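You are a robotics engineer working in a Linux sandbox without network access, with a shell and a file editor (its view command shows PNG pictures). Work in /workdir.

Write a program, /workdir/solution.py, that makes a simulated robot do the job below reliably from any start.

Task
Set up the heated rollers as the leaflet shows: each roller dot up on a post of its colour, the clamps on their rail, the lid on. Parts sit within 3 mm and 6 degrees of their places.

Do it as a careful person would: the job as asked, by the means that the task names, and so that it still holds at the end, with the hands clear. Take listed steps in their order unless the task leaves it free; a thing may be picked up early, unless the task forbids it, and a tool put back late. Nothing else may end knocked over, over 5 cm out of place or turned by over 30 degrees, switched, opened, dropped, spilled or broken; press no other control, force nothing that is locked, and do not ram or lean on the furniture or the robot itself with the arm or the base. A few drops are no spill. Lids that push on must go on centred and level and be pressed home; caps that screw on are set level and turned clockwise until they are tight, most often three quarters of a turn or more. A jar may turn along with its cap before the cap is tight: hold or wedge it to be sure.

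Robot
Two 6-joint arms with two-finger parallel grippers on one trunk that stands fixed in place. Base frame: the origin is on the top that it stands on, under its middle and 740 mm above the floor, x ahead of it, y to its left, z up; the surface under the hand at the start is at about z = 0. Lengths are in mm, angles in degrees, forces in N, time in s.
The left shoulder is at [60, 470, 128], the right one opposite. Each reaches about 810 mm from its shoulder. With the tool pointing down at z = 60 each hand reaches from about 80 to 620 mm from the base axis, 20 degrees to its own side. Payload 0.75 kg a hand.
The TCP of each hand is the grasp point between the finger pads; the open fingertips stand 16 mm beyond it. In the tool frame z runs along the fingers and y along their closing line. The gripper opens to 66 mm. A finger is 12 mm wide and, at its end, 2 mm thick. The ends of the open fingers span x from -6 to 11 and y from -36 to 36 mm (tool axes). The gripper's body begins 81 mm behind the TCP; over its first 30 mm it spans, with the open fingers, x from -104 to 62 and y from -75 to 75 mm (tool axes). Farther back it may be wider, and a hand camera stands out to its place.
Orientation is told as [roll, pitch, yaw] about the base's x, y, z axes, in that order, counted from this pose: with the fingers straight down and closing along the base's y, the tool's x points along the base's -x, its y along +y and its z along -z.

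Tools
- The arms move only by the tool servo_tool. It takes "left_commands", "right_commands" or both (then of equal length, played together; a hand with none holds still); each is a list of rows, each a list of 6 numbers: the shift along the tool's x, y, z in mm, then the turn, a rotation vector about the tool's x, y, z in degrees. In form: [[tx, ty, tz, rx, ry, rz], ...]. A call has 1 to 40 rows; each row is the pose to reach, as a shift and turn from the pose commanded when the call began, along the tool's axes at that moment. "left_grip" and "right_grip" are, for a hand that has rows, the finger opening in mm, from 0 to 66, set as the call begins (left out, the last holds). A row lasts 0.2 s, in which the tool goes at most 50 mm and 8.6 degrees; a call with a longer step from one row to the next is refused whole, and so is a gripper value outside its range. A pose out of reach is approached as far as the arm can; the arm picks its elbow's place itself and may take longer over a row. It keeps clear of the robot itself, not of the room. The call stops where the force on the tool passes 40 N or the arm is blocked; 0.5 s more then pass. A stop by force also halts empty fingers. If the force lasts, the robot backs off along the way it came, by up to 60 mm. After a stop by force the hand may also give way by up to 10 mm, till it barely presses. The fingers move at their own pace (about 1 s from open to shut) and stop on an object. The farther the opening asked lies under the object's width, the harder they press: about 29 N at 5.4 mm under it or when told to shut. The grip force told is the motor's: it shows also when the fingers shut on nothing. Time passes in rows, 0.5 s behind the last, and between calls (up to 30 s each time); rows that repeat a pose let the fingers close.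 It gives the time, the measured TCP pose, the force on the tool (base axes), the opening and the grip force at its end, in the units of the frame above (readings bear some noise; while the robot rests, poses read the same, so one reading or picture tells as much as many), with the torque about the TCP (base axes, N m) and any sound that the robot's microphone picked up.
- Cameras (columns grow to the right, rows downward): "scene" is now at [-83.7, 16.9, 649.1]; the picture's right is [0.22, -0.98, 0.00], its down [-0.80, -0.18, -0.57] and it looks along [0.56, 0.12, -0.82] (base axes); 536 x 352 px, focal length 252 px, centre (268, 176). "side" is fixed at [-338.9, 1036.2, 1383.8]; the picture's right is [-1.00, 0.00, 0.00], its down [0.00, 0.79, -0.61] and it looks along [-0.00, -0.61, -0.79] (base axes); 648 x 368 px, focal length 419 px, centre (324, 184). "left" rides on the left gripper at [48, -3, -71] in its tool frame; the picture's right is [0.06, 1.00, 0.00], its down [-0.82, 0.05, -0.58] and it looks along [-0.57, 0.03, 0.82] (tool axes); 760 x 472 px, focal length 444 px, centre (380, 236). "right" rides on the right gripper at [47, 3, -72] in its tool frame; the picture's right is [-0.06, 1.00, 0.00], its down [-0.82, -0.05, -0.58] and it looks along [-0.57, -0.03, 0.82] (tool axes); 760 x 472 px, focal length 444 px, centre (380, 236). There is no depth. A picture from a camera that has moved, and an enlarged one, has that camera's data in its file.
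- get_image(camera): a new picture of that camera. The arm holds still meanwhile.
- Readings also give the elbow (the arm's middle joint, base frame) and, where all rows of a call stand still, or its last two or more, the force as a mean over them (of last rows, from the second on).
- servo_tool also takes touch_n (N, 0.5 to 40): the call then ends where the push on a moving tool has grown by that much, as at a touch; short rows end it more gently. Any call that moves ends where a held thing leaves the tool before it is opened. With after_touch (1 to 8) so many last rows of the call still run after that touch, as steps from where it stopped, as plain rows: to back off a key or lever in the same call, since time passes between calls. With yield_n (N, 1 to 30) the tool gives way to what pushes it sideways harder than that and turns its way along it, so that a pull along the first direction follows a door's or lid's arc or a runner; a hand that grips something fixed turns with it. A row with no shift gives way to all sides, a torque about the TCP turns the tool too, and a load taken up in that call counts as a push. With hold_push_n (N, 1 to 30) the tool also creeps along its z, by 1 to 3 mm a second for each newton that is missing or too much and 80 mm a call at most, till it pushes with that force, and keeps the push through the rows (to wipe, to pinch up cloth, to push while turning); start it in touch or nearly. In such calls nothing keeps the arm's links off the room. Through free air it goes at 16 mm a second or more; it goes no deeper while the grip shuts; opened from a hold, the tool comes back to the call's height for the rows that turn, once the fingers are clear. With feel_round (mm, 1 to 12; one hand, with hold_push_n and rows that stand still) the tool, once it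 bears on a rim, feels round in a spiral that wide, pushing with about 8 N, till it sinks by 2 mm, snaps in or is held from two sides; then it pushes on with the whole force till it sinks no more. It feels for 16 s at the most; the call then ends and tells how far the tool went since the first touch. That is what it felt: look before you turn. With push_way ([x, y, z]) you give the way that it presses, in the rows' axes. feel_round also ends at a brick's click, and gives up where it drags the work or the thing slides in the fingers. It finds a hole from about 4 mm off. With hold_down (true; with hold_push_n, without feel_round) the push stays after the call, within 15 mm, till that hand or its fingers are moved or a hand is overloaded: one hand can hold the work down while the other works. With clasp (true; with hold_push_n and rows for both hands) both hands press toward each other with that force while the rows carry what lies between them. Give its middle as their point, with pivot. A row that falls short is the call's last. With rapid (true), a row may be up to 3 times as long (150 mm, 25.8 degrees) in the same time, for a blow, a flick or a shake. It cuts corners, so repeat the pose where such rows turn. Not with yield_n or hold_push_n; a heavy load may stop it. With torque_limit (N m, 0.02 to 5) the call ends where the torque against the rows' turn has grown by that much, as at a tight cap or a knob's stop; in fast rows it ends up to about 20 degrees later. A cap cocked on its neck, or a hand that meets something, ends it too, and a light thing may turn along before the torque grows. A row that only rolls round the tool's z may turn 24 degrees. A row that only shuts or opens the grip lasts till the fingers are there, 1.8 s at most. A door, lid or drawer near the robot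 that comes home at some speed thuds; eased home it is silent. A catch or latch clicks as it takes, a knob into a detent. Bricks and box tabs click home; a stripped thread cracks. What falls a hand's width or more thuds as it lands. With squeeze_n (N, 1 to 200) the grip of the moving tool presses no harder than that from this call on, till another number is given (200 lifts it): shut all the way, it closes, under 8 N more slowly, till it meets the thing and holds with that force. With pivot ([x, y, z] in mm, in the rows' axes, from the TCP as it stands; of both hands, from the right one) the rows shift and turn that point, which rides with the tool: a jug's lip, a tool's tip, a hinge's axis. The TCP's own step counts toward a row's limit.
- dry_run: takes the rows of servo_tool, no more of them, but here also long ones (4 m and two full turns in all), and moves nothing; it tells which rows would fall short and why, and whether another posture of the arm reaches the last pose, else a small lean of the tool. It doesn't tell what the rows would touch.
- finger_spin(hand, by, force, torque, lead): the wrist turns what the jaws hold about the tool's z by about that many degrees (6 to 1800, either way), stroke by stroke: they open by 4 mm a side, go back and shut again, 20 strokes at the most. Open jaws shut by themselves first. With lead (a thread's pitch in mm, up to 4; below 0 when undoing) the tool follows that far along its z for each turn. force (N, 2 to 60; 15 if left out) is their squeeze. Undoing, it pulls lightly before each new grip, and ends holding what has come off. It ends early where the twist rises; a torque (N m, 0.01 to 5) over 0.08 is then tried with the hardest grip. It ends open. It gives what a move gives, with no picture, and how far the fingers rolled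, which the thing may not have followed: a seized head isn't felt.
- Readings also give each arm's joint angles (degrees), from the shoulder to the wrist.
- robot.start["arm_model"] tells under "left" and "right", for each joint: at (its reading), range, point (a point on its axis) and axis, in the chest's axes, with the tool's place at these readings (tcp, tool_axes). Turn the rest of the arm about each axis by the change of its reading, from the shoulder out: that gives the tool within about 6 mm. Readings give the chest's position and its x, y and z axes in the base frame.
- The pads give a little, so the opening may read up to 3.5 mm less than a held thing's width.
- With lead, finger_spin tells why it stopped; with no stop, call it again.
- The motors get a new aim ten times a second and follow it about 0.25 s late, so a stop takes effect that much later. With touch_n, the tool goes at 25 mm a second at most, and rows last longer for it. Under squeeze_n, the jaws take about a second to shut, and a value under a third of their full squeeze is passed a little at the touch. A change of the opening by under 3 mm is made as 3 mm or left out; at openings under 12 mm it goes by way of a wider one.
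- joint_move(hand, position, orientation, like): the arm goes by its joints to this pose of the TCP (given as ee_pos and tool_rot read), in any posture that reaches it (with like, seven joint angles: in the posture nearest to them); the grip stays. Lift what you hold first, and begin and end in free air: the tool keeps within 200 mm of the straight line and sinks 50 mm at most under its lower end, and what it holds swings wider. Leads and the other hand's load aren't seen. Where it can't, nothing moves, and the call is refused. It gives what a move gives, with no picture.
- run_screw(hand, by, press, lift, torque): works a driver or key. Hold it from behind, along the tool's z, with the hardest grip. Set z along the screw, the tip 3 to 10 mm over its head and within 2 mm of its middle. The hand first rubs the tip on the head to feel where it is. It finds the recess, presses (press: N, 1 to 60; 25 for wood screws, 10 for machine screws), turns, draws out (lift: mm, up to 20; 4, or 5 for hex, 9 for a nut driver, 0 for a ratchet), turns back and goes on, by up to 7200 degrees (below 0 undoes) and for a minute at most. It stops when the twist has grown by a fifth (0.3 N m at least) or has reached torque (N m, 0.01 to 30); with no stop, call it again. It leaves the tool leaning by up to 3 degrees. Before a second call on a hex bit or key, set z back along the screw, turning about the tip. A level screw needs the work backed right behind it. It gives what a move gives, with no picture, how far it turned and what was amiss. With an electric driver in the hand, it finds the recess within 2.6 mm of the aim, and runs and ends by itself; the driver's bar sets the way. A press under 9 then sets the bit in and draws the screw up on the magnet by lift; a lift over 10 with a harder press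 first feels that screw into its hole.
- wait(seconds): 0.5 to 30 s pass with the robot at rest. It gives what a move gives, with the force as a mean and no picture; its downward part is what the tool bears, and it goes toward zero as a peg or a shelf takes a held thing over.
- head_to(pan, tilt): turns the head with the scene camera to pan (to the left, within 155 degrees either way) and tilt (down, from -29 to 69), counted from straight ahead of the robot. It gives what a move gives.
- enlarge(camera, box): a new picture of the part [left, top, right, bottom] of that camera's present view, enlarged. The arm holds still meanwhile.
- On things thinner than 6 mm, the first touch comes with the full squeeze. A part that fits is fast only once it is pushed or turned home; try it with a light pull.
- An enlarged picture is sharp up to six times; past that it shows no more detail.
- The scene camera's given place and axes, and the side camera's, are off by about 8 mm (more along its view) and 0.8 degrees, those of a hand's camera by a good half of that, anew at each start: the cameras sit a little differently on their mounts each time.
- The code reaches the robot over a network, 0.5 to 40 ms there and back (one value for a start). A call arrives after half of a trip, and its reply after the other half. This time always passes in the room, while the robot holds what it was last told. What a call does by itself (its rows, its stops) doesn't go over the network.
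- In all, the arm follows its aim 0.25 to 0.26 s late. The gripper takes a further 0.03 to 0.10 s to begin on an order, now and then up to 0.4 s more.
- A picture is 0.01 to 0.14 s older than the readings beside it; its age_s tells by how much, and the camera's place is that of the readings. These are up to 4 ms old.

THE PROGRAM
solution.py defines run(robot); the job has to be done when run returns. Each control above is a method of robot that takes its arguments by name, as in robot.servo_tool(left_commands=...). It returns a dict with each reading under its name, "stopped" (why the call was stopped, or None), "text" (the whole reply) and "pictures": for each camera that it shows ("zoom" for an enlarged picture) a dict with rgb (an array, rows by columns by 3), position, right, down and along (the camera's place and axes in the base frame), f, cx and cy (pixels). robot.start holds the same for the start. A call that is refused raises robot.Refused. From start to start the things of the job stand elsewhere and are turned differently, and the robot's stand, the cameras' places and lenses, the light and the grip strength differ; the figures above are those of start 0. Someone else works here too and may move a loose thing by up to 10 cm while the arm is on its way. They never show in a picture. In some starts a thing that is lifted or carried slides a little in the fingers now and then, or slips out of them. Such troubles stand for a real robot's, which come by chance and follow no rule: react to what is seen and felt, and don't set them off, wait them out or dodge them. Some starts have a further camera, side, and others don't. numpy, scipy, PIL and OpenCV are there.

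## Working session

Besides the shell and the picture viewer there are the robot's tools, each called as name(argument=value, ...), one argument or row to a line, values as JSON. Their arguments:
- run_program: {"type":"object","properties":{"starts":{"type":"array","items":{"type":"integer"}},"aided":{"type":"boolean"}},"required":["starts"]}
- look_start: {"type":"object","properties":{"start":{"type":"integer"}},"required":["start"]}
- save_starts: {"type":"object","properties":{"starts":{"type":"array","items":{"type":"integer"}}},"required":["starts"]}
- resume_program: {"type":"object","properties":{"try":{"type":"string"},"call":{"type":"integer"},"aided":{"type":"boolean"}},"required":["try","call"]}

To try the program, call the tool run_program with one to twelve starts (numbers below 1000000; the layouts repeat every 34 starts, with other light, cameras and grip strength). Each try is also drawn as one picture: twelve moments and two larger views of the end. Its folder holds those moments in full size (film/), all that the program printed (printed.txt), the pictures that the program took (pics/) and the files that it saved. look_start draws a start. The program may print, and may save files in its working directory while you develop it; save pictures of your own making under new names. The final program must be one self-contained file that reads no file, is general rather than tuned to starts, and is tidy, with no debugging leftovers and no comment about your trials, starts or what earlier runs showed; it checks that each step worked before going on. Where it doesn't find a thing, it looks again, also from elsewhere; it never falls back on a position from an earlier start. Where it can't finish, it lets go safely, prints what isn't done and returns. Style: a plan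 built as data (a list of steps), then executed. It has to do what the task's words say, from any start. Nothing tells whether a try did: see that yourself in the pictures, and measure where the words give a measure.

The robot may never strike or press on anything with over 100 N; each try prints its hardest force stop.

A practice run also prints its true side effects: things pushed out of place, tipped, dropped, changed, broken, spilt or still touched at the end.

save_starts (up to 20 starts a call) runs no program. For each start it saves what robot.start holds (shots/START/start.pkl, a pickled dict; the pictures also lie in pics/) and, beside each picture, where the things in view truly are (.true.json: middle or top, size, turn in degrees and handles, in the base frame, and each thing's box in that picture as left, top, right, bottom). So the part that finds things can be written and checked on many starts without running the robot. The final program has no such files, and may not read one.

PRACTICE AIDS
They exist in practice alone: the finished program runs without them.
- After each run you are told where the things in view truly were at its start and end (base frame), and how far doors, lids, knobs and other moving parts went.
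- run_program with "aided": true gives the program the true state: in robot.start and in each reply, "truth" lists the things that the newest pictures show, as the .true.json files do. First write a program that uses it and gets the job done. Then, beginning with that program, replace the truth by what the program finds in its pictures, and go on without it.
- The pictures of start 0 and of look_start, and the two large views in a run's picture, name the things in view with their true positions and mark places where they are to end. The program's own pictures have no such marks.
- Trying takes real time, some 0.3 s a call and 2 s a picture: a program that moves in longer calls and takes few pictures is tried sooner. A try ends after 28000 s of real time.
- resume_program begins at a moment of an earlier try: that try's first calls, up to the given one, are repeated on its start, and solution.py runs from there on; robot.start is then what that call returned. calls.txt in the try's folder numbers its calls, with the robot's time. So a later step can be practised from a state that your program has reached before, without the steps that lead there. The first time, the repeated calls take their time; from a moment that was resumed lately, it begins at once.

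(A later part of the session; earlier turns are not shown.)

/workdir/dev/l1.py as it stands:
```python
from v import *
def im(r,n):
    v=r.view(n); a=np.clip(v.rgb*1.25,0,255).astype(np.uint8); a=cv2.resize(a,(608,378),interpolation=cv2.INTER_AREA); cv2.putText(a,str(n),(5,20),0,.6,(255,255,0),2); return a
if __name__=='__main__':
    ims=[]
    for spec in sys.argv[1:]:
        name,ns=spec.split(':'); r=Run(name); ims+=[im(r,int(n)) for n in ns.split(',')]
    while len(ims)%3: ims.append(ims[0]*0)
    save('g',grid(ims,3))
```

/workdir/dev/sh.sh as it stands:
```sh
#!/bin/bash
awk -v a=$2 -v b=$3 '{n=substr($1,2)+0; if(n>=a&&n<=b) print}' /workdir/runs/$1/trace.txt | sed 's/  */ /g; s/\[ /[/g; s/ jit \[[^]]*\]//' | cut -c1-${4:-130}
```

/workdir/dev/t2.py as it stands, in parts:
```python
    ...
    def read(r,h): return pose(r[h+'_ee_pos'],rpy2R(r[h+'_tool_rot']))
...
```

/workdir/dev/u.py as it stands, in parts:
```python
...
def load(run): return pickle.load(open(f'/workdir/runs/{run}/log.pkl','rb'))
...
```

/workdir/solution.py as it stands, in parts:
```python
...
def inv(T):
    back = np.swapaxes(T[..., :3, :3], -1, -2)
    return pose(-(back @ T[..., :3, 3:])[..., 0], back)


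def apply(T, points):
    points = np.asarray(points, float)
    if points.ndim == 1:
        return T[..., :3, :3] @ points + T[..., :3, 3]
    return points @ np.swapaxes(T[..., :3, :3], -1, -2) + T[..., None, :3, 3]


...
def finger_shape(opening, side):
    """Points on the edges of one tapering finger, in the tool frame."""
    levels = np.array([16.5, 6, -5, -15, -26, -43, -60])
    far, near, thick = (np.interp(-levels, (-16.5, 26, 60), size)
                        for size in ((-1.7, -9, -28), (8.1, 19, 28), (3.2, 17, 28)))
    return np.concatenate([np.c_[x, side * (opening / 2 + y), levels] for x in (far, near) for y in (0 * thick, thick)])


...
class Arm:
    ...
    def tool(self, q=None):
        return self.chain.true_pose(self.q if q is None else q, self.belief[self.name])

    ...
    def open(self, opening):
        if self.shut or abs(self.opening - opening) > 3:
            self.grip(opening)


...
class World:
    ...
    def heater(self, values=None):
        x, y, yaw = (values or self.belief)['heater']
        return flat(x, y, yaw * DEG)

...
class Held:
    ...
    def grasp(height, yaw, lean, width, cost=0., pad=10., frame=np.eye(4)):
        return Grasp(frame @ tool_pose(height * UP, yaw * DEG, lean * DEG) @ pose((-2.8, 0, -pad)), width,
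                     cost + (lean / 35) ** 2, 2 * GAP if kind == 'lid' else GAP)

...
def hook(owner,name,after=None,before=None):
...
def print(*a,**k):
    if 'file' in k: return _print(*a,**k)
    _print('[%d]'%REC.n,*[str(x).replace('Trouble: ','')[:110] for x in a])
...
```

View /workdir/dev/g2.png

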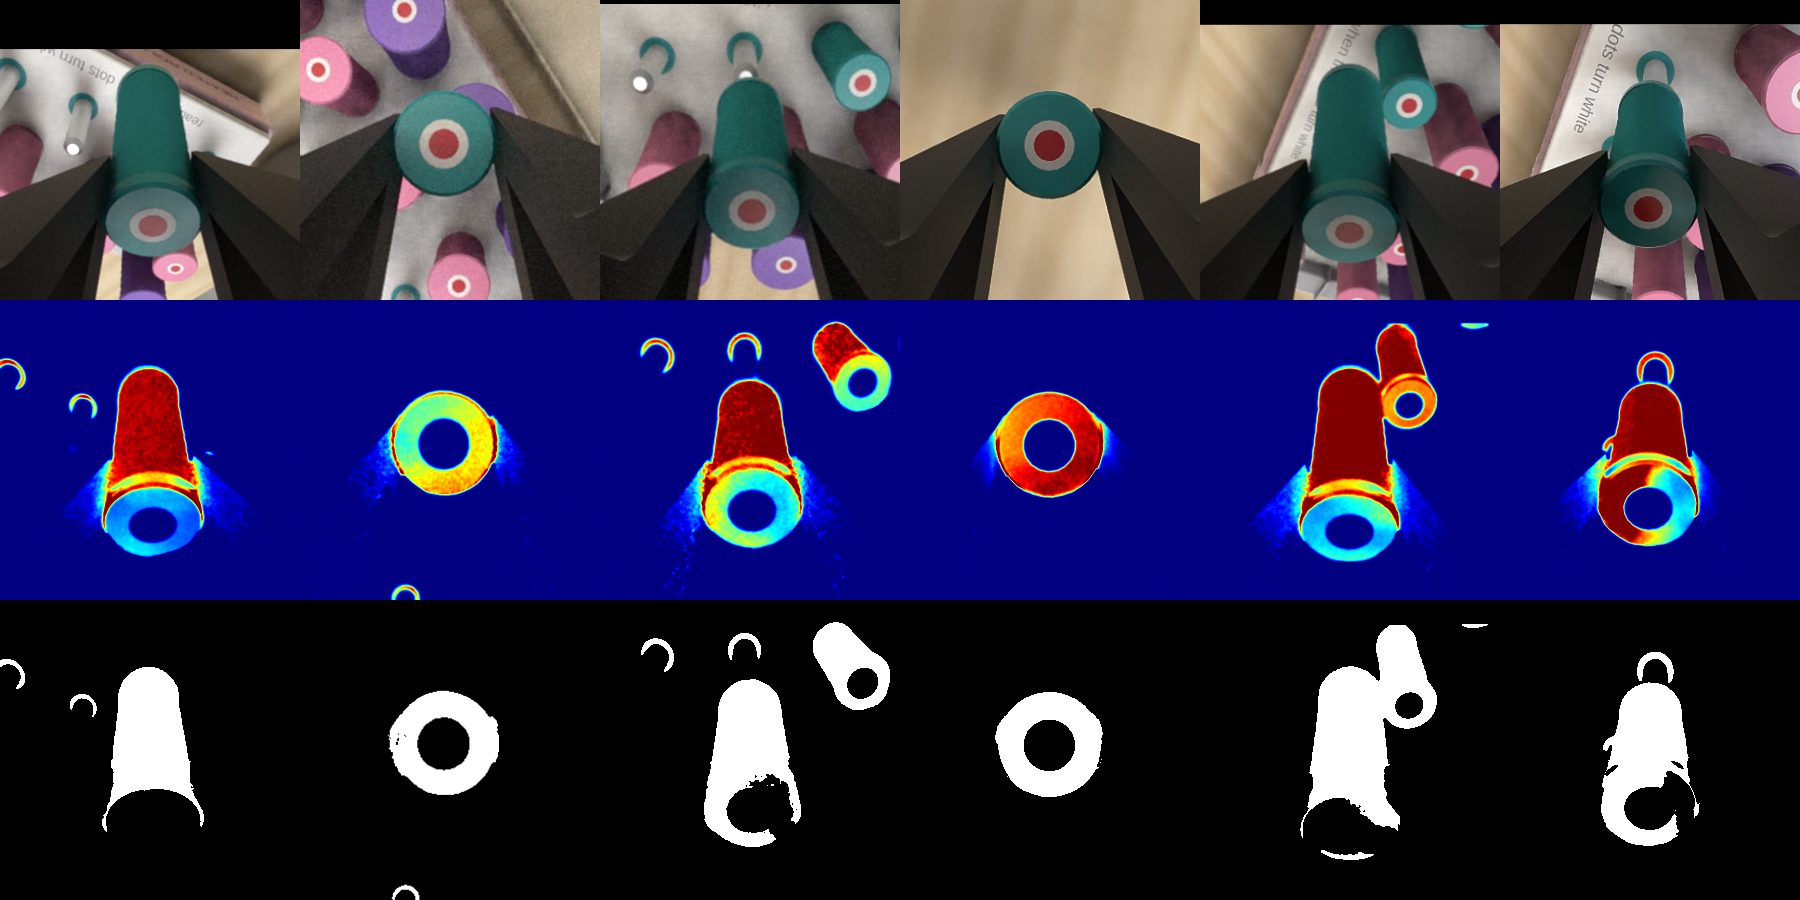

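```bash
cd /workdir; sh dev/sh.sh 031_start76 8 120 150 | grep -v "cover\|grip" | cut -c1-140; cd dev; python l1.py 031_start76:118,120,135,146 031_start72:117,130
```

```text
[10 5s] fit lid agree 123 d [0.6 0.4 -0.1] [-0. 0. -2.6] at [330.1 385.3 52.4]
[10 5s] SURVEY H [296.6 38.7 -147.1] missing {} scene [-0.4 -0.7 -2.3 0.2 0.5 -0.3] [('clamp', array([145.4, -306.1, 2. ])), ('clamp', array
[10 5s] PICK ('purple', -106.0, 43.0) r at [462.3 -336. 2. ] lean 30 w 33.0
[11 11s] travel r [321.5 1.5 197.4] lean 10 q [59. 33. 47. 5. 91. -30.] miss [0.7 1.7 1.6]
[12 11s] look r marks 11 found 11 heater 11 res 0.1/0.2 H [296.6 37.4 -147.2]
[13 15s] travel r [243.8 29.5 186. ] lean 20 q [76. 28. 60. -13. 83. 64.] miss [-0.4 -0.8 -3.3]
[14 15s] look r marks 8 found 7 heater 7 res 0.1/0.2 H [296.8 36.4 -147.3]
[15 20s] travel r [331.6 -10.6 235.6] lean 30 q [50. 22. 63. 29. 78. 127.] miss [-0.3 0.6 1.6]
[16 20s] look r marks 13 found 13 heater 13 res 0.1/0.3 H [296.2 34.1 -147.4]
[19 31s] travel r [260.9 20.6 235.6] lean 30 q [75. 19. 69. -17. 73. -129.] miss [-0. -0.4 -0.6]
[20 31s] look r marks 10 found 10 heater 10 res 0.1/0.2 H [296.2 34. -147.4]
[21 36s] travel r [380.9 -53. 151. ] lean 40 q [37. 28. 73. 45. 77. -89.] miss [1.7 -1.2 1.3]
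[22 36s] look r marks 10 found 9 heater 9 res 0.1/0.6 H [296.5 33.8 -147.3]
[24 44s] travel r [285.4 -125.5 188. ] lean 40 q [70. 26. 70. -26. 110. 129.] miss [-1.7 2.1 0.8]
[25 44s] look r marks 11 found 11 heater 0 res 0.0/0.1 H [296.7 33.4 -147.4]
[26 48s] travel r [435.7 -343.1 111.1] lean 30 q [19. -5. 124. 1. 31. 10.] miss [2.6 2.9 3.1]
[28 49s] look r marks 2 found 2 heater 0 res 0.0/0.0 H [297. 33.5 -147.4]
[28 49s] PICK ('purple', -106.0, 43.0) r at [459.6 -341.3 2.5] lean 30 w 33.0
[29 51s] glide r z90 miss [0.4 -0.3 0.1] rot [-0.1 -0.3 0.1] F [0.2 1.4 1.8]
[31 53s] glide r z62 miss [0.6 -1. 0.1] rot [-0.2 -0.2 -0.2] F [0.8 0.7 1.2]
[33 56s] glide r z141 miss [-1.4 0.3 -1.6] rot [-0.1 0.2 -0.1] F [-0.7 0.5 -2.2]
[33 56s] PUT ('purple', -106.0, 43.0) home [407.5 52.4 106.6] lean 30
[34 60s] travel r [355.9 -56.1 156.6] lean 30 q [56. 11. 94. -2. 45. 14.] miss [-2.1 0.7 3. ]
[35 60s] look r marks 5 found 4 heater 4 res 0.1/0.3 H [296.9 33.5 -147.4]
[35 60s] fit purple agree 243 d [-0.2 0.5 0.4] [0.4 -0.4 -0. ] at [355.2 -53.2 132.1]
[36 63s] glide r z165 miss [1.7 -0.4 -0.4] rot [-0.1 -0. -0.2] F [-4.2 -6.7 -3. ]
[37 63s] look r marks 2 found 0 heater 0 res 0.0/0.0 H [296.9 33.5 -147.4]
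[37 63s] fit purple agree 243 d [0.1 -0. -0. ] [-0. 0.1 -0. ] at [411.2 53.8 136.7]
[38 65s] glide r z162 miss [-0.2 1.7 -3.2] rot [-0.2 -0.1 0.1] F [4.6 7.1 -0.3]
[39 66s] glide r z162 miss [-1.5 0.8 -1.2] rot [-0.2 -0.1 0.4] F [4.4 7.4 1. ]
[40 67s] glide r z162 miss [-2.2 0.5 -0.9] rot [-0.3 0.3 0.3] F [0.7 0.6 -3.3]
[41 68s] glide r z162 miss [0.1 1. 2.2] rot [0.4 -0.2 -0. ] F [4.2 7.4 1.4]
[42 70s] glide r z140 miss [0.4 0.2 0.8] rot [0.4 -0.1 -0. ] F [1.5 1.1 1.7]
[43 72s] glide r z106 miss [0.2 0.3 1.9] rot [0.1 0.2 -0. ] F [-2.8 -2.9 3.3]
[45 74s] glide r z158 miss [-1.8 -0.6 -2.1] rot [-0.3 0.2 -0.2] F [1.3 -0.3 -2.5]
[46 75s] travel r [407.5 52.4 156.6] lean 30 q [57. 37. 54. -1. 61. 14.] miss [-0.4 0.3 -0.1]
[47 75s] look r marks 2 found 1 heater 1 res 0.0/0.0 H [297. 33.5 -147.4]
[47 75s] PICK ('purple', -53.0, 43.0) r at [344.1 -289.8 3. ] lean 20 w 33.0
[48 79s] travel r [343.4 -290.2 112.3] lean 20 q [32. -13. 128. 4. 44. 5.] miss [0.3 2.6 2.7]
[49 79s] look r marks 7 found 7 heater 0 res 0.0/0.1 H [296.9 33.5 -147.3]
[49 79s] PICK ('purple', -53.0, 43.0) r at [344. -289.7 3. ] lean 20 w 33.0
[50 81s] glide r z90 miss [-0.3 -0.4 -0.7] rot [-0.2 0.2 -0.2] F [0.9 0.6 2.5]
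[52 83s] glide r z62 miss [0.5 1.1 0.4] rot [0.1 0.3 0. ] F [-0.1 1.4 2.8]
[54 86s] glide r z141 miss [-1.7 -0.1 0.6] rot [-0.1 0.4 0.1] F [-0.6 -0.8 -2.8]
[54 86s] PUT ('purple', -53.0, 43.0) home [364.7 25.8 106.6] lean 20
[55 89s] travel r [359. -61.3 156.6] lean 20 q [52. 16. 84. 8. 61. -9.] miss [1.4 0.4 2. ]
[56 89s] look r marks 9 found 8 heater 8 res 0.1/0.3 H [296.9 33.4 -147.3]
[56 89s] fit purple agree 253 d [-0. 0.5 0.5] [-0.2 -0. 0.2] at [360.4 -61.2 131.2]
[57 92s] glide r z165 miss [0.3 0.1 1.2] rot [0.1 -0.4 0.1] F [-2.7 -6.3 -2.1]
[58 92s] look r marks 4 found 3 heater 3 res 0.1/0.2 H [297. 33.5 -147.3]
[58 92s] fit purple agree 239 d [0. 0. -0.1] [0. 0. 0.] at [365.4 25.6 138.6]
[59 94s] glide r z162 miss [0.1 1.4 1.4] rot [0.3 -0.1 0.2] F [0.5 1. 1.1]
[60 95s] glide r z162 miss [-1. 0.1 -2.1] rot [-0.1 0.3 0.1] F [3. 4.7 1.3]
[61 96s] glide r z162 miss [-0.5 0.3 -0.2] rot [-0.1 0.2 -0.4] F [0. -2.5 -3.5]
[62 98s] glide r z140 miss [0.4 0.9 2.7] rot [0.2 0.1 -0.3] F [0.6 2.1 1.9]
[63 100s] glide r z106 miss [-0.1 -0.1 0.7] rot [0.2 -0.2 0.3] F [-0.2 -0.1 5.8]
[65 102s] glide r z156 miss [-1.3 -0.4 -1.2] rot [-0.1 0.2 -0.1] F [0.5 -0.1 -2.4]
[66 103s] travel r [364.7 25.8 156.6] lean 20 q [57. 33. 58. 7. 70. -3.] miss [-0.2 0.8 3.1]
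[67 103s] look r marks 5 found 5 heater 5 res 0.0/0.0 H [296.9 33.5 -147.3]
[67 103s] PICK ('purple', 0.0, 43.0) r at [287.9 -189.2 2. ] lean 10 w 33.0
[68 106s] travel r [288.6 -188.5 111.3] lean 10 q [51. -2. 115. 3. 56. 9.] miss [1.3 3.5 0.3]
[69 106s] look r marks 3 found 3 heater 0 res 0.0/0.0 H [297. 33.5 -147.3]
[69 106s] PICK ('purple', 0.0, 43.0) r at [287.4 -188.3 2.4] lean 10 w 33.0
[70 108s] glide r z90 miss [0.4 0.7 2. ] rot [0.3 -0.1 -0. ] F [0.5 1.5 2. ]
[72 110s] glide r z62 miss [-1.4 -0.7 0.2] rot [0.2 -0.2 -0.2] F [0.5 1. 1.8]
[74 113s] glide r z141 miss [-2.7 -0.5 0.6] rot [0. -0.1 0.2] F [0.7 -0.4 -2.9]
[74 113s] PUT ('purple', 0.0, 43.0) home [319.7 -3.7 106.3] lean 10
[75 115s] travel r [327.8 -64.2 171.3] lean 10 q [56. 18. 77. 6. 75. -4.] miss [-2.3 0.4 -0.3]
[76 115s] look r marks 8 found 7 heater 7 res 0.1/0.3 H [296.9 33.5 -147.3]
[76 115s] fit purple agree 227 d [-0.4 0.4 1.1] [0.1 -0.3 -0.2] at [325.4 -63.2 144.3]
[77 118s] glide r z164 miss [1.1 -0.3 1.2] rot [0.1 -0.1 -0. ] F [-0.2 -1.9 0.1]
[78 118s] look r marks 5 found 4 heater 4 res 0.1/0.1 H [296.9 33.4 -147.3]
[78 118s] fit purple agree 228 d [0.3 0. -0.3] [0.1 0.2 -0.1] at [321.4 -3.3 138.6]
[79 119s] glide r z161 miss [1.2 0.8 3.8] rot [0. 0. -0.2] F [0. 0.5 -0.7]
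[80 120s] glide r z161 miss [-0.7 1.1 -3.3] rot [-0.1 -0. 0. ] F [2.8 5.6 0.7]
[81 122s] glide r z161 miss [0.6 3.5 5.4] rot [0.6 -0.4 0.4] F [3.1 5.3 -1.1]
[82 123s] glide r z161 miss [-0. 1.5 0.5] rot [0.1 -0.3 0.3] F [3.5 6.4 1. ]
[83 124s] glide r z139 miss [-0.2 0. -1.9] rot [-0.2 0. -0.1] F [0.9 1.4 0.5]
[84 126s] glide r z105 miss [0.4 -0.2 0.1] rot [-0.1 0.4 -0.2] F [-0.7 1.9 2.5]
[86 128s] glide r z153 miss [1.6 2.3 1.1] rot [-0.1 0.2 -0. ] F [0. -1.3 -2.7]
[87 130s] travel r [319.7 -3.7 156.3] lean 10 q [60. 29. 63. 5. 78. 0.] miss [-0.1 -0.2 -0.3]
[88 130s] look r marks 7 found 7 heater 7 res 0.1/0.2 H [297. 33.4 -147.3]
[88 130s] PICK ('purple', 53.0, 43.0) r at [402.7 -240.3 3.1] lean 0 w 33.0
[89 133s] travel r [404.7 -238.3 112.1] lean 0 q [33. 13. 95. 5. 72. -9.] miss [-1.6 1.8 -0.2]
[90 133s] look r marks 3 found 3 heater 0 res 0.0/0.0 H [297. 33.4 -147.3]
[90 133s] PICK ('purple', 53.0, 43.0) r at [402.4 -240.4 3.2] lean 0 w 33.0
[91 135s] glide r z90 miss [-0.6 0.8 1.4] rot [0.1 -0.1 0.3] F [-0.1 1.4 1.7]
[93 136s] glide r z62 miss [1.5 1.2 1.2] rot [0. -0.2 0. ] F [0. 0.7 1.9]
[95 139s] glide r z143 miss [1.9 0.8 -2.3] rot [-0.2 0.2 -0.1] F [0.4 -0.6 -2.8]
[95 139s] PUT ('purple', 53.0, 43.0) home [277. -28.5 107.8] lean 0
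[96 143s] travel r [254. -72.9 157.8] lean 0 q [63. 16. 82. 4. 83. 4.] miss [0.2 -1.7 2.1]
[97 143s] look r marks 7 found 6 heater 6 res 0.1/0.3 H [296.8 33.4 -147.4]
[97 143s] fit purple agree 194 d [-1.5 0.4 0.6] [0.3 -0.8 -0.1] at [252.2 -78.6 131.7]
[98 145s] glide r z166 miss [-0.9 0.7 1.4] rot [-0. -0. 0.1] F [0.1 0.4 0.8]
[99 145s] look r marks 6 found 5 heater 5 res 0.1/0.1 H [296.8 33.3 -147.4]
[99 145s] fit purple agree 217 d [0.4 -0. -0.8] [-0. 0.6 -0. ] at [274.4 -31.2 138.2]
[100 147s] glide r z164 miss [0.9 1.4 -3.4] rot [-0.1 0.1 0.1] F [3. 6.5 0.7]
[101 148s] glide r z164 miss [0. -0.2 -1.4] rot [-0.1 0.1 0.1] F [3.6 3.6 -0.3]
[102 150s] glide r z142 miss [0.7 0.9 0.4] rot [0.4 -0.1 -0. ] F [0. -0.1 1.8]
[103 151s] glide r z107 miss [-0.2 0.2 0.1] rot [-0.2 0.1 0. ] F [-3. -3.1 1.4]
[105 154s] glide r z156 miss [-0.2 -0.3 0.4] rot [-0.4 -0. 0.2] F [0.2 -0.1 -2.3]
[106 155s] travel r [277. -28.5 157.8] lean 0 q [63. 27. 65. 5. 88. 3.] miss [-0.8 -0.4 -0.7]
[107 155s] look r marks 11 found 11 heater 11 res 0.1/0.2 H [296.8 33.3 -147.4]
[107 155s] PICK ('pink', -106.0, 1.0) r at [196.9 -399.8 -0.9] lean 30 w 27.0
[108 159s] travel r [202.1 -394.6 105.4] lean 30 q [33. -12. 133. -0. 89. -7.] miss [-0.1 0.9 1.5]
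[110 160s] look r marks 1 found 1 heater 0 res 0.0/0.0 H [296.8 33.3 -147.4]
[110 160s] PICK ('pink', -106.0, 1.0) r at [196.5 -399.7 -0.9] lean 30 w 27.0
[111 162s] glide r z83 miss [0.8 1. -0.4] rot [-0.2 0.1 0.3] F [1.5 -0.6 1.2]
[113 164s] glide r z55 miss [-1.3 0.2 -0.9] rot [0.2 -0.1 0.4] F [0.2 0.9 0.7]
[115 167s] glide r z134 miss [-2.2 -0.8 0.6] rot [-0.2 -0.1 0. ] F [0.4 1.1 -2.5]
[115 167s] PUT ('pink', -106.0, 1.0) home [385.2 83.1 103.1] lean 30
[117 176s] travel r [370.2 14.7 183.1] lean 30 q [53. 25. 68. 18. 60. 154.] miss [-1.5 -0.2 -0. ]
[118 176s] look r marks 8 found 7 heater 7 res 0.1/0.2 H [296.8 33.2 -147.4]
[118 176s] fit pink agree 196 d [0.2 0.3 -0. ] [-0.2 0.7 0. ] at [369.7 21.4 158.8]
[119 179s] glide r z162 miss [0.3 0.1 -4.6] rot [-0.3 0.1 -0.2] F [5.8 8.2 1.7]
[120 179s] look r marks 3 found 2 heater 2 res 0.0/0.0 H [296.8 33.2 -147.4]
[120 179s] fit pink agree 196 d [-0. 0. -0.1] [0.2 0. 0.1] at [386.8 90. 133.1]
```

View /workdir/dev/g.png

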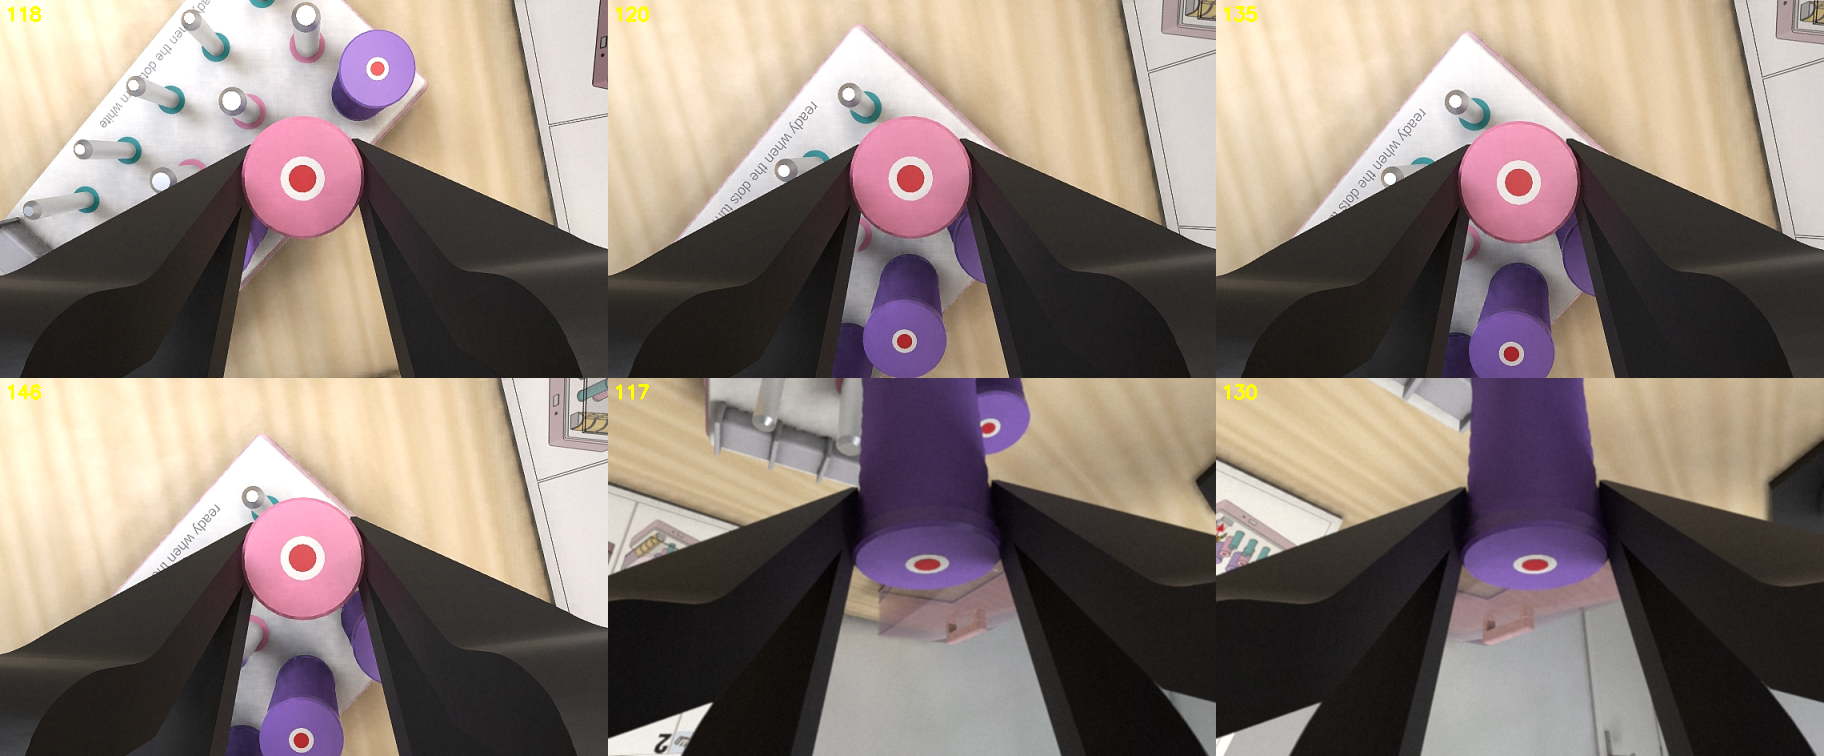

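```bash
cd /workdir; sed -n 130,200p src/00_head.py; cat dev/replay.py | head -60
```

```text
BAYS = [('clamp', 109., -46.5 + 31 * i) for i in range(4)]
PLACES = POSTS + BAYS + [('lid', 0., 0.)]


def roller_shape(radius):
    """The slim body between its two rims; the dot stands a little proud of the upper one."""
    return [np.r_[circle(radius - less, low, 48), circle(radius - less, high, 48)]
            for less, low, high in ((0.05, 0., 3.), (0.62, 3., 58.3), (0.05, 58.3, ROLLER_HEIGHT - 0.7))]


def clamp_shape():
    """The arch in straight pieces, open along y, and the fin on top."""
    a = np.linspace(0, np.pi, 9)
    outer, inner = [np.r_[[[r, 0]], np.c_[r * np.cos(a), ARCH_HEIGHT - ARCH_RADIUS + r * np.sin(a)], [[-r, 0]]]
                    for r in (ARCH_RADIUS, ARCH_RADIUS - 1.8)]
    pieces = [np.array([(x, y, z) for x, z in np.r_[outer[i:i + 2], inner[i:i + 2]] for y in (-12.85, 12.85)])
              for i in range(len(outer) - 1)]
    return pieces + [corners((-1.5, 1.5), (-9.9, 9.9), (ARCH_HEIGHT - 1, CLAMP_HEIGHT))]


def finger_shape(opening, side):
    """Points on the edges of one tapering finger, in the tool frame."""
    levels = np.array([16.5, 6, -5, -15, -26, -43, -60])
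    far, near, thick = (np.interp(-levels, (-16.5, 26, 60), size)
                        for size in ((-1.7, -9, -28), (8.1, 19, 28), (3.2, 17, 28)))
    return np.concatenate([np.c_[x, side * (opening / 2 + y), levels] for x in (far, near) for y in (0 * thick, thick)])


def lid_shape():
    return [corners(*[(-half, half) for half in LID_HALF], (0, LID_HEIGHT)),
            corners(*[(-half, half) for half in BAR_HALF]) + BAR_Z * UP]


SHAPES = {'clamp': clamp_shape(), 'lid': lid_shape(), **{kind: roller_shape(r) for kind, r in ROLLER_RADIUS.items()}}
MIDDLES = {kind: np.concatenate(shape)[:, 2].max() / 2 * UP for kind, shape in SHAPES.items()}
END_OVER_END = pose(ROLLER_HEIGHT * UP, ry(np.pi))


def rests(kind):
    """The ways in which a thing can rest on a level top, its middle over the origin; the first is upright."""
    if kind == 'lid':
        turns = [np.eye(3)]
    elif kind == 'clamp':
        turns = [np.eye(3), rx(90 * DEG), ry(122 * DEG)]
    else:
        turns = [np.eye(3), ry(90 * DEG), ry(180 * DEG)]
    poses = [pose(-R @ MIDDLES[kind], R) for R in turns]
    return [shifted(T, -apply(T, np.concatenate(SHAPES[kind]))[:, 2].min() * UP) for T in poses]


# replays a run with its own program and saves the strips that gapes() sees
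import sys,glob,pickle,os,cv2,numpy as np
name=sys.argv[1]; d='/workdir/runs/'+name
log=pickle.load(open(d+'/log.pkl','rb'))[0]
files=[f for f in sorted(glob.glob(d+'/pics/*.png'),key=lambda f:int(f.split('/')[-1].split('_')[0])) if not f.split('/')[-1].startswith('000')]
class R:
    class Refused(Exception): pass
    start=pickle.load(open('/workdir/shots/%s/start.pkl'%name.split('start')[-1],'rb'))
    n=0; k=0
    def __getattr__(s,a):
        def f(**kw):
            nm,_,r=log[s.n]; assert nm==a,(s.n,nm,a); s.n+=1
            if r['pictures']:
                r=dict(r,pictures={c:dict(p,rgb=cv2.imread(files[s.k])[...,::-1].copy()) for c,p in r['pictures'].items()}); s.k+=1
            return r
        return f
src=open(d+'/solution.py').read().split('# ======== development wrapper')[0]
G={'__name__':'sol'}; import types; m=types.ModuleType('sol'); sys.modules['sol']=m; G=m.__dict__; exec(src,G)
old=G['gapes']; out=[]; robot=R()
def gapes(view,joint):
    out.append((name,robot.n,view.sample(view.project(joint[:,None]+np.arange(-12,22,0.5)[:,None]*G['UP'])))); return old(view,joint)
G['gapes']=gapes; G['print']=lambda *a:None
try: G['run'](robot)
except AssertionError as e: print(name,'diverged',e)
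os.makedirs('strips',exist_ok=True); pickle.dump(out,open(f'strips/{name}.pkl','wb')); print(name,len(out))
```

```bash
cd /workdir/dev; cat > rp2.py <<'E'
# replays a run up to a call and hands over the job
import sys,glob,pickle,os,cv2,numpy as np,types
class Stop(BaseException): pass
def replay(name,upto,hook=None):
    d='/workdir/runs/'+name
    log=pickle.load(open(d+'/log.pkl','rb'))[0]
    files=[f for f in sorted(glob.glob(d+'/pics/*.png'),key=lambda f:int(f.split('/')[-1].split('_')[0])) if not f.split('/')[-1].startswith('000')]
    class R:
        class Refused(Exception): pass
        start=pickle.load(open('/workdir/shots/%s/start.pkl'%name.split('start')[-1],'rb'))
        n=0; k=0
        def __getattr__(s,a):
            def f(**kw):
                if s.n>=upto: raise Stop
                nm,_,r=log[s.n]; assert nm==a,(s.n,nm,a); s.n+=1
                if r['pictures']:
                    r=dict(r,pictures={c:dict(p,rgb=cv2.imread(files[s.k])[...,::-1].copy()) for c,p in r['pictures'].items()}); s.k+=1
                return r
            return f
    src=open(d+'/solution.py').read().split('# ======== development wrapper')[0]
    m=types.ModuleType('sol0'); sys.modules['sol0']=m; G=m.__dict__; exec(src,G)
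    jobs=[]; init=G['Job'].__init__
    def new(s,r): jobs.append(s); init(s,r)
    G['Job'].__init__=new; G['print']=lambda *a:None
    robot=R()
    if hook: hook(m,robot)
    try: G['run'](robot)
    except Stop: pass
    return m,jobs[0]
E
cat > t76.py <<'E'
from rp2 import *
np.set_printoptions(precision=1,suppress=True,linewidth=200)
m,j=replay('031_start76',122); w=j.world; a=w.arms[0]
T=a.tool(); print(a.opening, a.held.grasp.G, m.inv(w.heater())@T)
for side in (1,-1):
    P=m.finger_shape(a.opening,side); L=m.apply(m.inv(w.heater())@T,P)
    for p,l in zip(P,L):
        d=np.hypot(l[0]+106,l[1]-43)-16.5
        if d<12 and l[2]<135: print(side,p,l,'radial %.1f'%d,'above %.1f'%(l[2]-110.2))
for t in w.things:
    if t.place: print(t.place,w.belief[t])
E
python t76.py
```

```text
25.6 [[-0.9  0.  -0.5  6.4]
 [ 0.   1.  -0.  -0.3]
 [ 0.5 -0.  -0.9 55.1]
 [ 0.   0.   0.   1. ]] [[  -0.6   -0.7   -0.3 -102.1]
 [  -0.6    0.7   -0.4    5.5]
 [   0.5    0.    -0.9  111.3]
 [   0.     0.     0.     1. ]]
1 [-5.4 12.8 -5. ] [-106.2   19.6  113. ] radial 6.9 above 2.8
1 [ -7.1  12.8 -15. ] [-101.7   24.2  120.8] radial 2.8 above 10.6
1 [ -9.   12.8 -26. ] [-96.7  29.2 129.4] radial 0.1 above 19.2
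1 [-3.5 19.4  6. ] [-115.9   19.3  104.3] radial 9.2 above -5.9
1 [-5.4 23.  -5. ] [-113.4   26.8  113. ] radial 1.3 above 2.8
1 [ -7.1  26.2 -15. ] [-111.2   33.6  120.8] radial -5.8 above 10.6
1 [ -9.   29.8 -26. ] [-108.8   41.2  129.5] radial -13.2 above 19.3
('purple', -106.0, 43.0) [-106.    43.1  110.2]
('purple', -53.0, 43.0) [-53.3  42.8 110.2]
('purple', 0.0, 43.0) [  0.4  43.7 110.2]
('purple', 53.0, 43.0) [ 53.3  43.2 110.2]
```

```bash
cd /workdir; ls runs/031_start46 | head -20; ls runs/031_start46/pics | tail -4; ls dev/*.py; cat shots/46/pics/000_scene.true.json | head -c 1500
```

```text
calls.txt
film
film.png
log.pkl
pics
printed.txt
solution.py
trace.txt
471_left.json
471_left.png
473_left.json
473_left.png
dev/a1.py
dev/a10.py
dev/a11.py
dev/a12.py
dev/a2.py
dev/a3.py
dev/a4.py
dev/a5.py
dev/a6.py
dev/a7.py
dev/a8.py
dev/a9.py
dev/c1.py
dev/c2.py
dev/cv.py
dev/dbg.py
dev/e1.py
dev/e2.py
dev/e3.py
dev/e4.py
dev/e5.py
dev/e6.py
dev/ed.py
dev/f1.py
dev/f2.py
dev/f3.py
dev/f4.py
dev/f5.py
dev/grid.py
dev/h1.py
dev/h2.py
dev/h3.py
dev/h4.py
dev/k1.py
dev/k2.py
dev/kin.py
dev/l1.py
dev/l2.py
dev/l3.py
dev/lib0.py
dev/lidx.py
dev/lint.py
dev/m1.py
dev/m2.py
dev/m3.py
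dev/m4.py
dev/m5.py
dev/m6.py
dev/mont.py
dev/p1.py
dev/probe.py
dev/puts.py
dev/q.py
dev/r1.py
dev/r2.py
dev/r3.py
dev/r4.py
dev/r5.py
dev/r6.py
dev/rec.py
dev/replay.py
dev/rp2.py
dev/s1.py
dev/s2.py
dev/sol.py
dev/t1.py
dev/t2.py
dev/t3.py
dev/t4.py
dev/t76.py
dev/tab.py
dev/u.py
dev/v.py
dev/w1.py
dev/w2.py
dev/w3.py
dev/x1.py
dev/x2.py
dev/x3.py
{"time_s": 0.0, "things": [{"name": "roller heater", "centre": [298.0, 71.0, 47.0], "size": [286.0, 148.0, 94.0], "yaw": -19.0, "tilt": 0, "foot_top_z": [0.0, 94.0], "box": [232, 131, 311, 217]}, {"name": "large purple hair roller", "centre": [281.0, -185.0, 35.0], "size": [33.0, 33.0, 62.0], "yaw": 90.0, "tilt": 0, "foot_top_z": [4.0, 66.0], "box": [344, 176, 361, 194]}, {"name": "large purple hair roller", "centre": [397.0, -235.0, 35.0], "size": [33.0, 33.0, 62.0], "yaw": 90.0, "tilt": 0, "foot_top_z": [4.0, 66.0], "box": [358, 149, 375, 167]}, {"name": "large purple hair roller", "centre": [339.0, -285.0, 35.0], "size": [33.0, 33.0, 62.0], "yaw": 90.0, "tilt": 0, "foot_top_z": [4.0, 66.0], "box": [374, 165, 392, 183]}, {"name": "large purple hair roller", "centre": [455.0, -335.0, 35.0], "size": [33.0, 33.0, 62.0], "yaw": 90.0, "tilt": 0, "foot_top_z": [4.0, 66.0], "box": [386, 140, 404, 158]}, {"name": "medium pink hair roller", "centre": [455.0, -185.0, 35.0], "size": [27.0, 27.0, 62.0], "yaw": 90.0, "tilt": 0, "foot_top_z": [4.0, 66.0], "box": [345, 135, 358, 151]}, {"name": "medium pink hair roller", "centre": [339.0, -235.0, 35.0], "size": [27.0, 27.0, 62.0], "yaw": 90.0, "tilt": 0, "foot_top_z": [4.0, 66.0], "box": [359, 164, 375, 180]}, {"name": "medium pink hair roller", "centre": [397.0, -285.0, 35.0], "size": [27.0, 27.0, 62.0], "yaw": 90.0, "tilt": 0, "foot_top_z": [4.0, 66.0], "box": [373, 152, 389, 168]}, {"name":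 "medium pink hair roller", "centre": [137.0, 
```

```bash
cd /workdir; for f in runs/031_*/trace.txt runs/029_*/trace.txt; do grep -A1 -B1 "fit clamp" $f | grep -B1 "cover" | grep "fit clamp" | awk -v f=$f '{print f, $0}' | grep " 67\.\| 66\.\| 68\." | sed 's/runs.//; s/.trace.txt//' | cut -c1-120; done | awk '{print}' | head -110
```

```text
031_start46 [301 446s]   fit clamp agree 60 d [ 0.5 -2.1 -0. ] [ 0.1 -0.  -0.5] at [387.   -5.3  67.1]
031_start46 [320 481s]   fit clamp agree 62 d [ 0.7 -0.1 -0. ] [ 0.  -0.1 -0.7] at [397.5  26.1  67.1]
031_start46 [353 529s]   fit clamp agree 82 d [-0.8 -0.3 -0. ] [ 0.1 -0.1  0.3] at [405.7  55.8  67.1]
031_start46 [383 593s]   fit clamp agree 87 d [-0.6 -0.  -0. ] [ 0.  -0.   0.4] at [415.7  85.5  67.1]
031_start68 [418 699s]   fit clamp agree 87 d [ 0.2 -0.2 -0. ] [-0.  -0.   0.2] at [376.9 249.1  67.1]
031_start68 [450 754s]   fit clamp agree 77 d [ 0.  -0.1 -0. ] [-0.  0.  0.] at [345.8 249.3  67.1]
031_start68 [485 814s]   fit clamp agree 76 d [-0.6 -1.1 -0. ] [ 0.1 -0.   0.3] at [315.9 249.   67.1]
031_start68 [518 872s]   fit clamp agree 76 d [ 0.7 -0.6 -0. ] [-0.  -0.  -0.3] at [284.4 250.6  67.1]
031_start69 [308 476s]   fit clamp agree 86 d [-0.9 -0.3 -0. ] [ 0.2  0.1 -0.2] at [374.1  12.1  67.1]
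031_start69 [329 513s]   fit clamp agree 61 d [-1.  -0.9 -0. ] [ 0.1 -0.   0.3] at [385.   40.5  67.1]
031_start69 [347 545s]   fit clamp agree 63 d [ 0.3 -0.4 -0. ] [ 0.1 -0.  -1.1] at [397.7  69.4  67.1]
031_start69 [368 587s]   fit clamp agree 64 d [ 0.1 -0.6 -0. ] [ 0.   0.1 -1.1] at [408.9  98.2  67.1]
031_start71 [307 468s]   fit clamp agree 70 d [ 0.4 -0.4 -0. ] [ 0.2 -0.  -0.5] at [443.5 -82.5  67.1]
031_start71 [325 498s]   fit clamp agree 72 d [ 0.5 -0.3 -0. ] [ 0.1 -0.1 -0.3] at [445.2 -51.5  67.1]
031_start71 [346 527s]   fit clamp agree 62 d [ 0.1 -0.5 -0. ] [ 0.  -0.  -1.2] at [446.5 -20.6  67.1]
031_start71 [363 556s]   fit clamp agree 65 d [ 0.7 -0.7 -0. ] [ 0.2 -0.2 -0.3] at [448.6  10.1  67.1]
031_start73 [404 622s]   fit clamp agree 77 d [ 0.8 -0.7 -0. ] [-0.  -0.   0.4] at [428.6  95.8  67.1]
031_start73 [442 686s]   fit clamp agree 77 d [-0.3 -0.2 -0. ] [-0.  -0.1  0.7] at [417.4 125.3  67.1]
031_start73 [477 747s]   fit clamp agree 79 d [ 1.  -1.8  0. ] [-0.  0. -0.] at [409.3 153.6  67.1]
031_start73 [514 807s]   fit clamp agree 80 d [ 0.6 -1.5  0. ] [-0.  -0.   0.8] at [399.  183.1  67.1]
031_start74 [292 404s]   fit clamp agree 63 d [-0.3 -0.2 -0. ] [-0.1  0.  -1.2] at [217.4  46.7  67.1]
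031_start74 [309 431s]   fit clamp agree 75 d [-0.5 -0.3 -0. ] [-0.1  0.1 -0.9] at [215.1  15.8  67.1]
031_start74 [327 458s]   fit clamp agree 61 d [ 1.  -1.5 -0. ] [-0.   0.1  0.1] at [211.3 -13.7  67.1]
031_start74 [345 484s]   fit clamp agree 85 d [ 0.  -0.5 -0. ] [-0.1 -0.  -0.2] at [209.8 -45.8  67.1]
031_start75 [400 650s]   fit clamp agree 64 d [-0.4 -0.9 -0. ] [-0.  -0.  -0.2] at [471.4 140.8  67.1]
031_start75 [434 709s]   fit clamp agree 50 d [-0.6 -1.7 -0. ] [-0.  -0.1 -0.2] at [453.6 165.1  67.1]
031_start75 [468 768s]   fit clamp agree 51 d [-1.  -1.7 -0. ] [-0.1 -0.1 -0.7] at [435.2 190.   67.1]
031_start75 [501 825s]   fit clamp agree 78 d [-0.6 -0.6 -0. ] [-0.1  0.  -0.2] at [416.8 216.3  67.1]
031_start76 [393 635s]   fit clamp agree 77 d [-0.5 -1.4 -0. ] [-0.1  0.  -0.2] at [171.5  16.2  67.1]
031_start76 [414 666s]   fit clamp agree 64 d [-0.6 -0.9 -0. ] [-0.1  0.1 -0.1] at [189.  -10.   67.1]
031_start76 [433 694s]   fit clamp agree 80 d [-1.2  0.2 -0. ] [-0.   0.1 -0.1] at [207.3 -36.4  67.1]
031_start76 [451 718s]   fit clamp agree 60 d [-0.2 -1.3 -0. ] [ 0.1  0.1 -0.1] at [222.7 -61.5  67.1]
031_start77 [338 508s]   fit clamp agree 88 d [-0.5 -0.2 -0. ] [-0.1  0.   0. ] at [352.7 150.9  67.1]
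031_start77 [373 572s]   fit clamp agree 97 d [ 0.7 -0.5 -0. ] [-0.  -0.   0.5] at [322.1 153.2  67.1]
031_start77 [406 634s]   fit clamp agree 99 d [ 0.3 -0.8 -0. ] [-0.  -0.   0.4] at [291.6 154.   67.1]
031_start77 [452 710s]   fit clamp agree 99 d [ 0.6 -0.5 -0. ] [-0. -0. -0.] at [260.3 155.6  67.1]
031_start78 [359 554s]   fit clamp agree 64 d [ 0.7 -0.6 -0. ] [-0.  -0.   0.4] at [435.1  72.   67.1]
031_start78 [393 614s]   fit clamp agree 70 d [ 1.  -2.1 -0. ] [-0.  -0.1  0.1] at [420.2  97.6  67.1]
031_start78 [446 714s]   fit clamp agree 97 d [ 0.6 -0.6  0. ] [0.  0.  0.2] at [403.6 125.2  67.1]
031_start78 [483 778s]   fit clamp agree 53 d [-0.  -0.5 -0. ] [-0.1 -0.1  0.3] at [387.2 151.8  67.1]
031_start80 [315 467s]   fit clamp agree 65 d [ 0.5 -0.4 -0. ] [ 0.1 -0.1 -0.6] at [387.1  -4.5  67.1]
031_start80 [341 511s]   fit clamp agree 67 d [-0.4  0.  -0. ] [-0.  -0.1  0.1] at [396.1  25.7  67.1]
031_start80 [371 580s]   fit clamp agree 69 d [ 0.2 -0.9 -0. ] [ 0.2 -0.1 -0.6] at [406.2  54.   67.1]
031_start80 [418 659s]   fit clamp agree 66 d [ 0.8 -1.  -0. ] [-0.  -0.1  0.2] at [416.8  83.5  67.1]
029_start34 [433 720s]   fit clamp agree 83 d [-0.2 -1.7 -0. ] [-0.1 -0.  -0.3] at [379.3 249.1  67.1]
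029_start34 [466 779s]   fit clamp agree 79 d [-0.2 -0.3 -0. ] [-0.1 -0.1  0.3] at [346.9 249.5  67.1]
029_start34 [501 840s]   fit clamp agree 66 d [-0.5 -0.9 -0. ] [-0.  -0.1  0. ] at [316.5 249.5  67.1]
029_start34 [534 900s]   fit clamp agree 67 d [ 1.1  0.  -0. ] [-0.  -0.1  0.3] at [284.6 251.5  67.1]
029_start35 [332 522s]   fit clamp agree 60 d [ 0.7 -0.3 -0. ] [ 0.1 -0.2 -0.2] at [365.3   8.1  67.1]
029_start35 [351 554s]   fit clamp agree 66 d [ 0.2  0.1 -0. ] [-0.  -0.1 -0.1] at [376.   37.7  67.1]
029_start35 [372 586s]   fit clamp agree 81 d [ 0.3 -0.6  0. ] [ 0.1 -0.   0.4] at [387.   65.9  67.1]
029_start35 [392 625s]   fit clamp agree 78 d [-0.7 -1.2  0. ] [ 0.  -0.   0.2] at [397.   94.7  67.1]
029_start36 [349 559s]   fit clamp agree 89 d [-0.4 -0.9  0. ] [ 0.1  0.  -0.3] at [246.9  -6.1  67.1]
029_start36 [368 586s]   fit clamp agree 89 d [-0.1 -0.6 -0. ] [ 0.  -0.1 -0.2] at [277.9  -1.7  67.1]
029_start36 [386 615s]   fit clamp agree 64 d [-0.4 -0.5 -0. ] [-0.  -0.1 -0.1] at [308.6   3.1  67.1]
029_start36 [404 644s]   fit clamp agree 75 d [-0.3 -0.7  0. ] [-0.1  0.   0.6] at [339.1   7.4  67.1]
029_start40 [312 422s]   fit clamp agree 84 d [-0.   0.2 -0. ] [-0.1  0.1 -0.6] at [217.5  44.1  67.1]
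029_start40 [334 454s]   fit clamp agree 79 d [ 1. -0. -0.] [-0.2  0.1 -0.8] at [213.9  13.5  67.1]
029_start40 [356 490s]   fit clamp agree 74 d [ 0.9  0.1 -0. ] [-0.1  0.1 -0.1] at [211.4 -17.5  67.1]
029_start40 [374 518s]   fit clamp agree 90 d [-0.6 -0.5  0. ] [-0.  -0.   0.2] at [210.4 -47.8  67.1]
029_start41 [444 735s]   fit clamp agree 57 d [ 0.4 -1.3 -0. ] [-0.   0.   0.1] at [471.7 142.3  67.1]
029_start41 [480 797s]   fit clamp agree 58 d [-1.  -0.6 -0. ] [-0.  -0.1 -0.4] at [452.  167.1  67.1]
029_start41 [514 856s]   fit clamp agree 46 d [ 0.3 -1.6 -0. ] [ 0.  -0.  -0.5] at [435.6 192.2  67.1]
029_start41 [548 914s]   fit clamp agree 48 d [-0.  -0.1 -0. ] [-0.   0.1 -0.4] at [416.3 218.5  67.1]
029_start44 [379 558s]   fit clamp agree 73 d [-0.7  0.3 -0. ] [-0.1  0.1 -0.4] at [431.3  70.9  67.1]
029_start44 [416 619s]   fit clamp agree 64 d [-0.5 -2.  -0. ] [-0.  -0.1 -0.2] at [416.9  95.7  67.1]
029_start44 [450 677s]   fit clamp agree 55 d [-0.5 -0.9 -0. ] [-0.  -0.1 -0.1] at [400.7 123.3  67.1]
029_start44 [487 738s]   fit clamp agree 50 d [ 0.4 -0.2 -0. ] [-0.1 -0.1 -0.2] at [385.6 151.1  67.1]
029_start46 [303 459s]   fit clamp agree 64 d [ 0.3 -1.7 -0. ] [ 0.1 -0.1 -0.3] at [386.8  -4.7  67.1]
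029_start46 [330 512s]   fit clamp agree 65 d [-0.1 -0.1 -0. ] [ 0.  -0.1 -0. ] at [396.6  26.5  67.1]
029_start46 [353 553s]   fit clamp agree 74 d [ 0.7 -0.3 -0. ] [ 0.1 -0.1  0.5] at [407.   55.4  67.1]
029_start46 [474 817s]   fit clamp agree 56 d [ 1.3 -2.1  0. ] [-0.  -0.1  0.6] at [418.3  82.6  67.1]
029_start49 [427 642s]   fit clamp agree 85 d [ 0.6 -0.8 -0. ] [-0.  -0.1  0.4] at [397.1 202.8  67.1]
029_start49 [463 704s]   fit clamp agree 77 d [-0.9 -1.7  0. ] [-0.1 -0.   0.5] at [367.5 196.7  67.1]
029_start49 [501 773s]   fit clamp agree 81 d [ 0.4 -0.2 -0. ] [-0.1  0.   0.8] at [335.3 193.1  67.1]
029_start49 [541 840s]   fit clamp agree 69 d [-0.3 -0.2 -0. ] [-0.1 -0.1  0.1] at [304.8 187.6  67.1]
029_start50 [339 503s]   fit clamp agree 83 d [-0.1  0.  -0. ] [-0.1  0.  -0.3] at [421.   97.   67.1]
029_start50 [373 564s]   fit clamp agree 63 d [-0.9 -1.4 -0. ] [-0.   0.2 -0.5] at [397.9 115.3  67.1]
029_start50 [410 630s]   fit clamp agree 53 d [ 0. -1. -0.] [ 0.  -0.   0.4] at [374.2 135.9  67.1]
029_start50 [447 696s]   fit clamp agree 58 d [-0.7 -0.8 -0. ] [-0.  -0.1  0.3] at [349.8 155.3  67.1]
029_start51 [356 527s]   fit clamp agree 73 d [ 0.8 -1.  -0. ] [ 0.1 -0.1 -0.9] at [297.  -81.1  67.1]
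029_start51 [388 586s]   fit clamp agree 72 d [-0.5  0.  -0. ] [-0.  -0.   0.2] at [329.  -78.9  67.1]
029_start51 [406 613s]   fit clamp agree 85 d [-0.  -0.5 -0. ] [-0.  -0.   0.5] at [359.5 -78.5  67.1]
029_start51 [425 644s]   fit clamp agree 76 d [ 0.  -0.1 -0. ] [-0.   0.   0.4] at [390.8 -77.6  67.1]
029_start53 [350 500s]   fit clamp agree 65 d [-0.4  0.  -0. ] [-0.1  0.1  0.2] at [436.2  35.   67.1]
029_start53 [385 561s]   fit clamp agree 45 d [ 0.3 -0.6 -0. ] [ 0. -0.  0.] at [422.8  62.1  67.1]
029_start53 [424 628s]   fit clamp agree 65 d [-0.6 -0.  -0. ] [-0.  -0.1  0.4] at [407.2  89.6  67.1]
029_start53 [463 692s]   fit clamp agree 60 d [ 0.7 -1.8 -0. ] [-0.1  0.2  0.1] at [394.7 116.1  67.1]
029_start70 [391 616s]   fit clamp agree 79 d [ 0.7 -2.1  0. ] [ 0.  -0.  -0.3] at [301.   -7.3  67.1]
029_start70 [411 652s]   fit clamp agree 56 d [ 0.5 -1.8 -0. ] [-0.1  0.  -0.3] at [331.9  -2.   67.1]
029_start70 [432 691s]   fit clamp agree 68 d [ 0.6 -1.4 -0. ] [-0.1  0.   0.2] at [362.9   3.   67.1]
029_start70 [451 722s]   fit clamp agree 84 d [ 0.5 -0.6  0. ] [ 0.1 -0.1  0.5] at [394.2   8.3  67.1]
```

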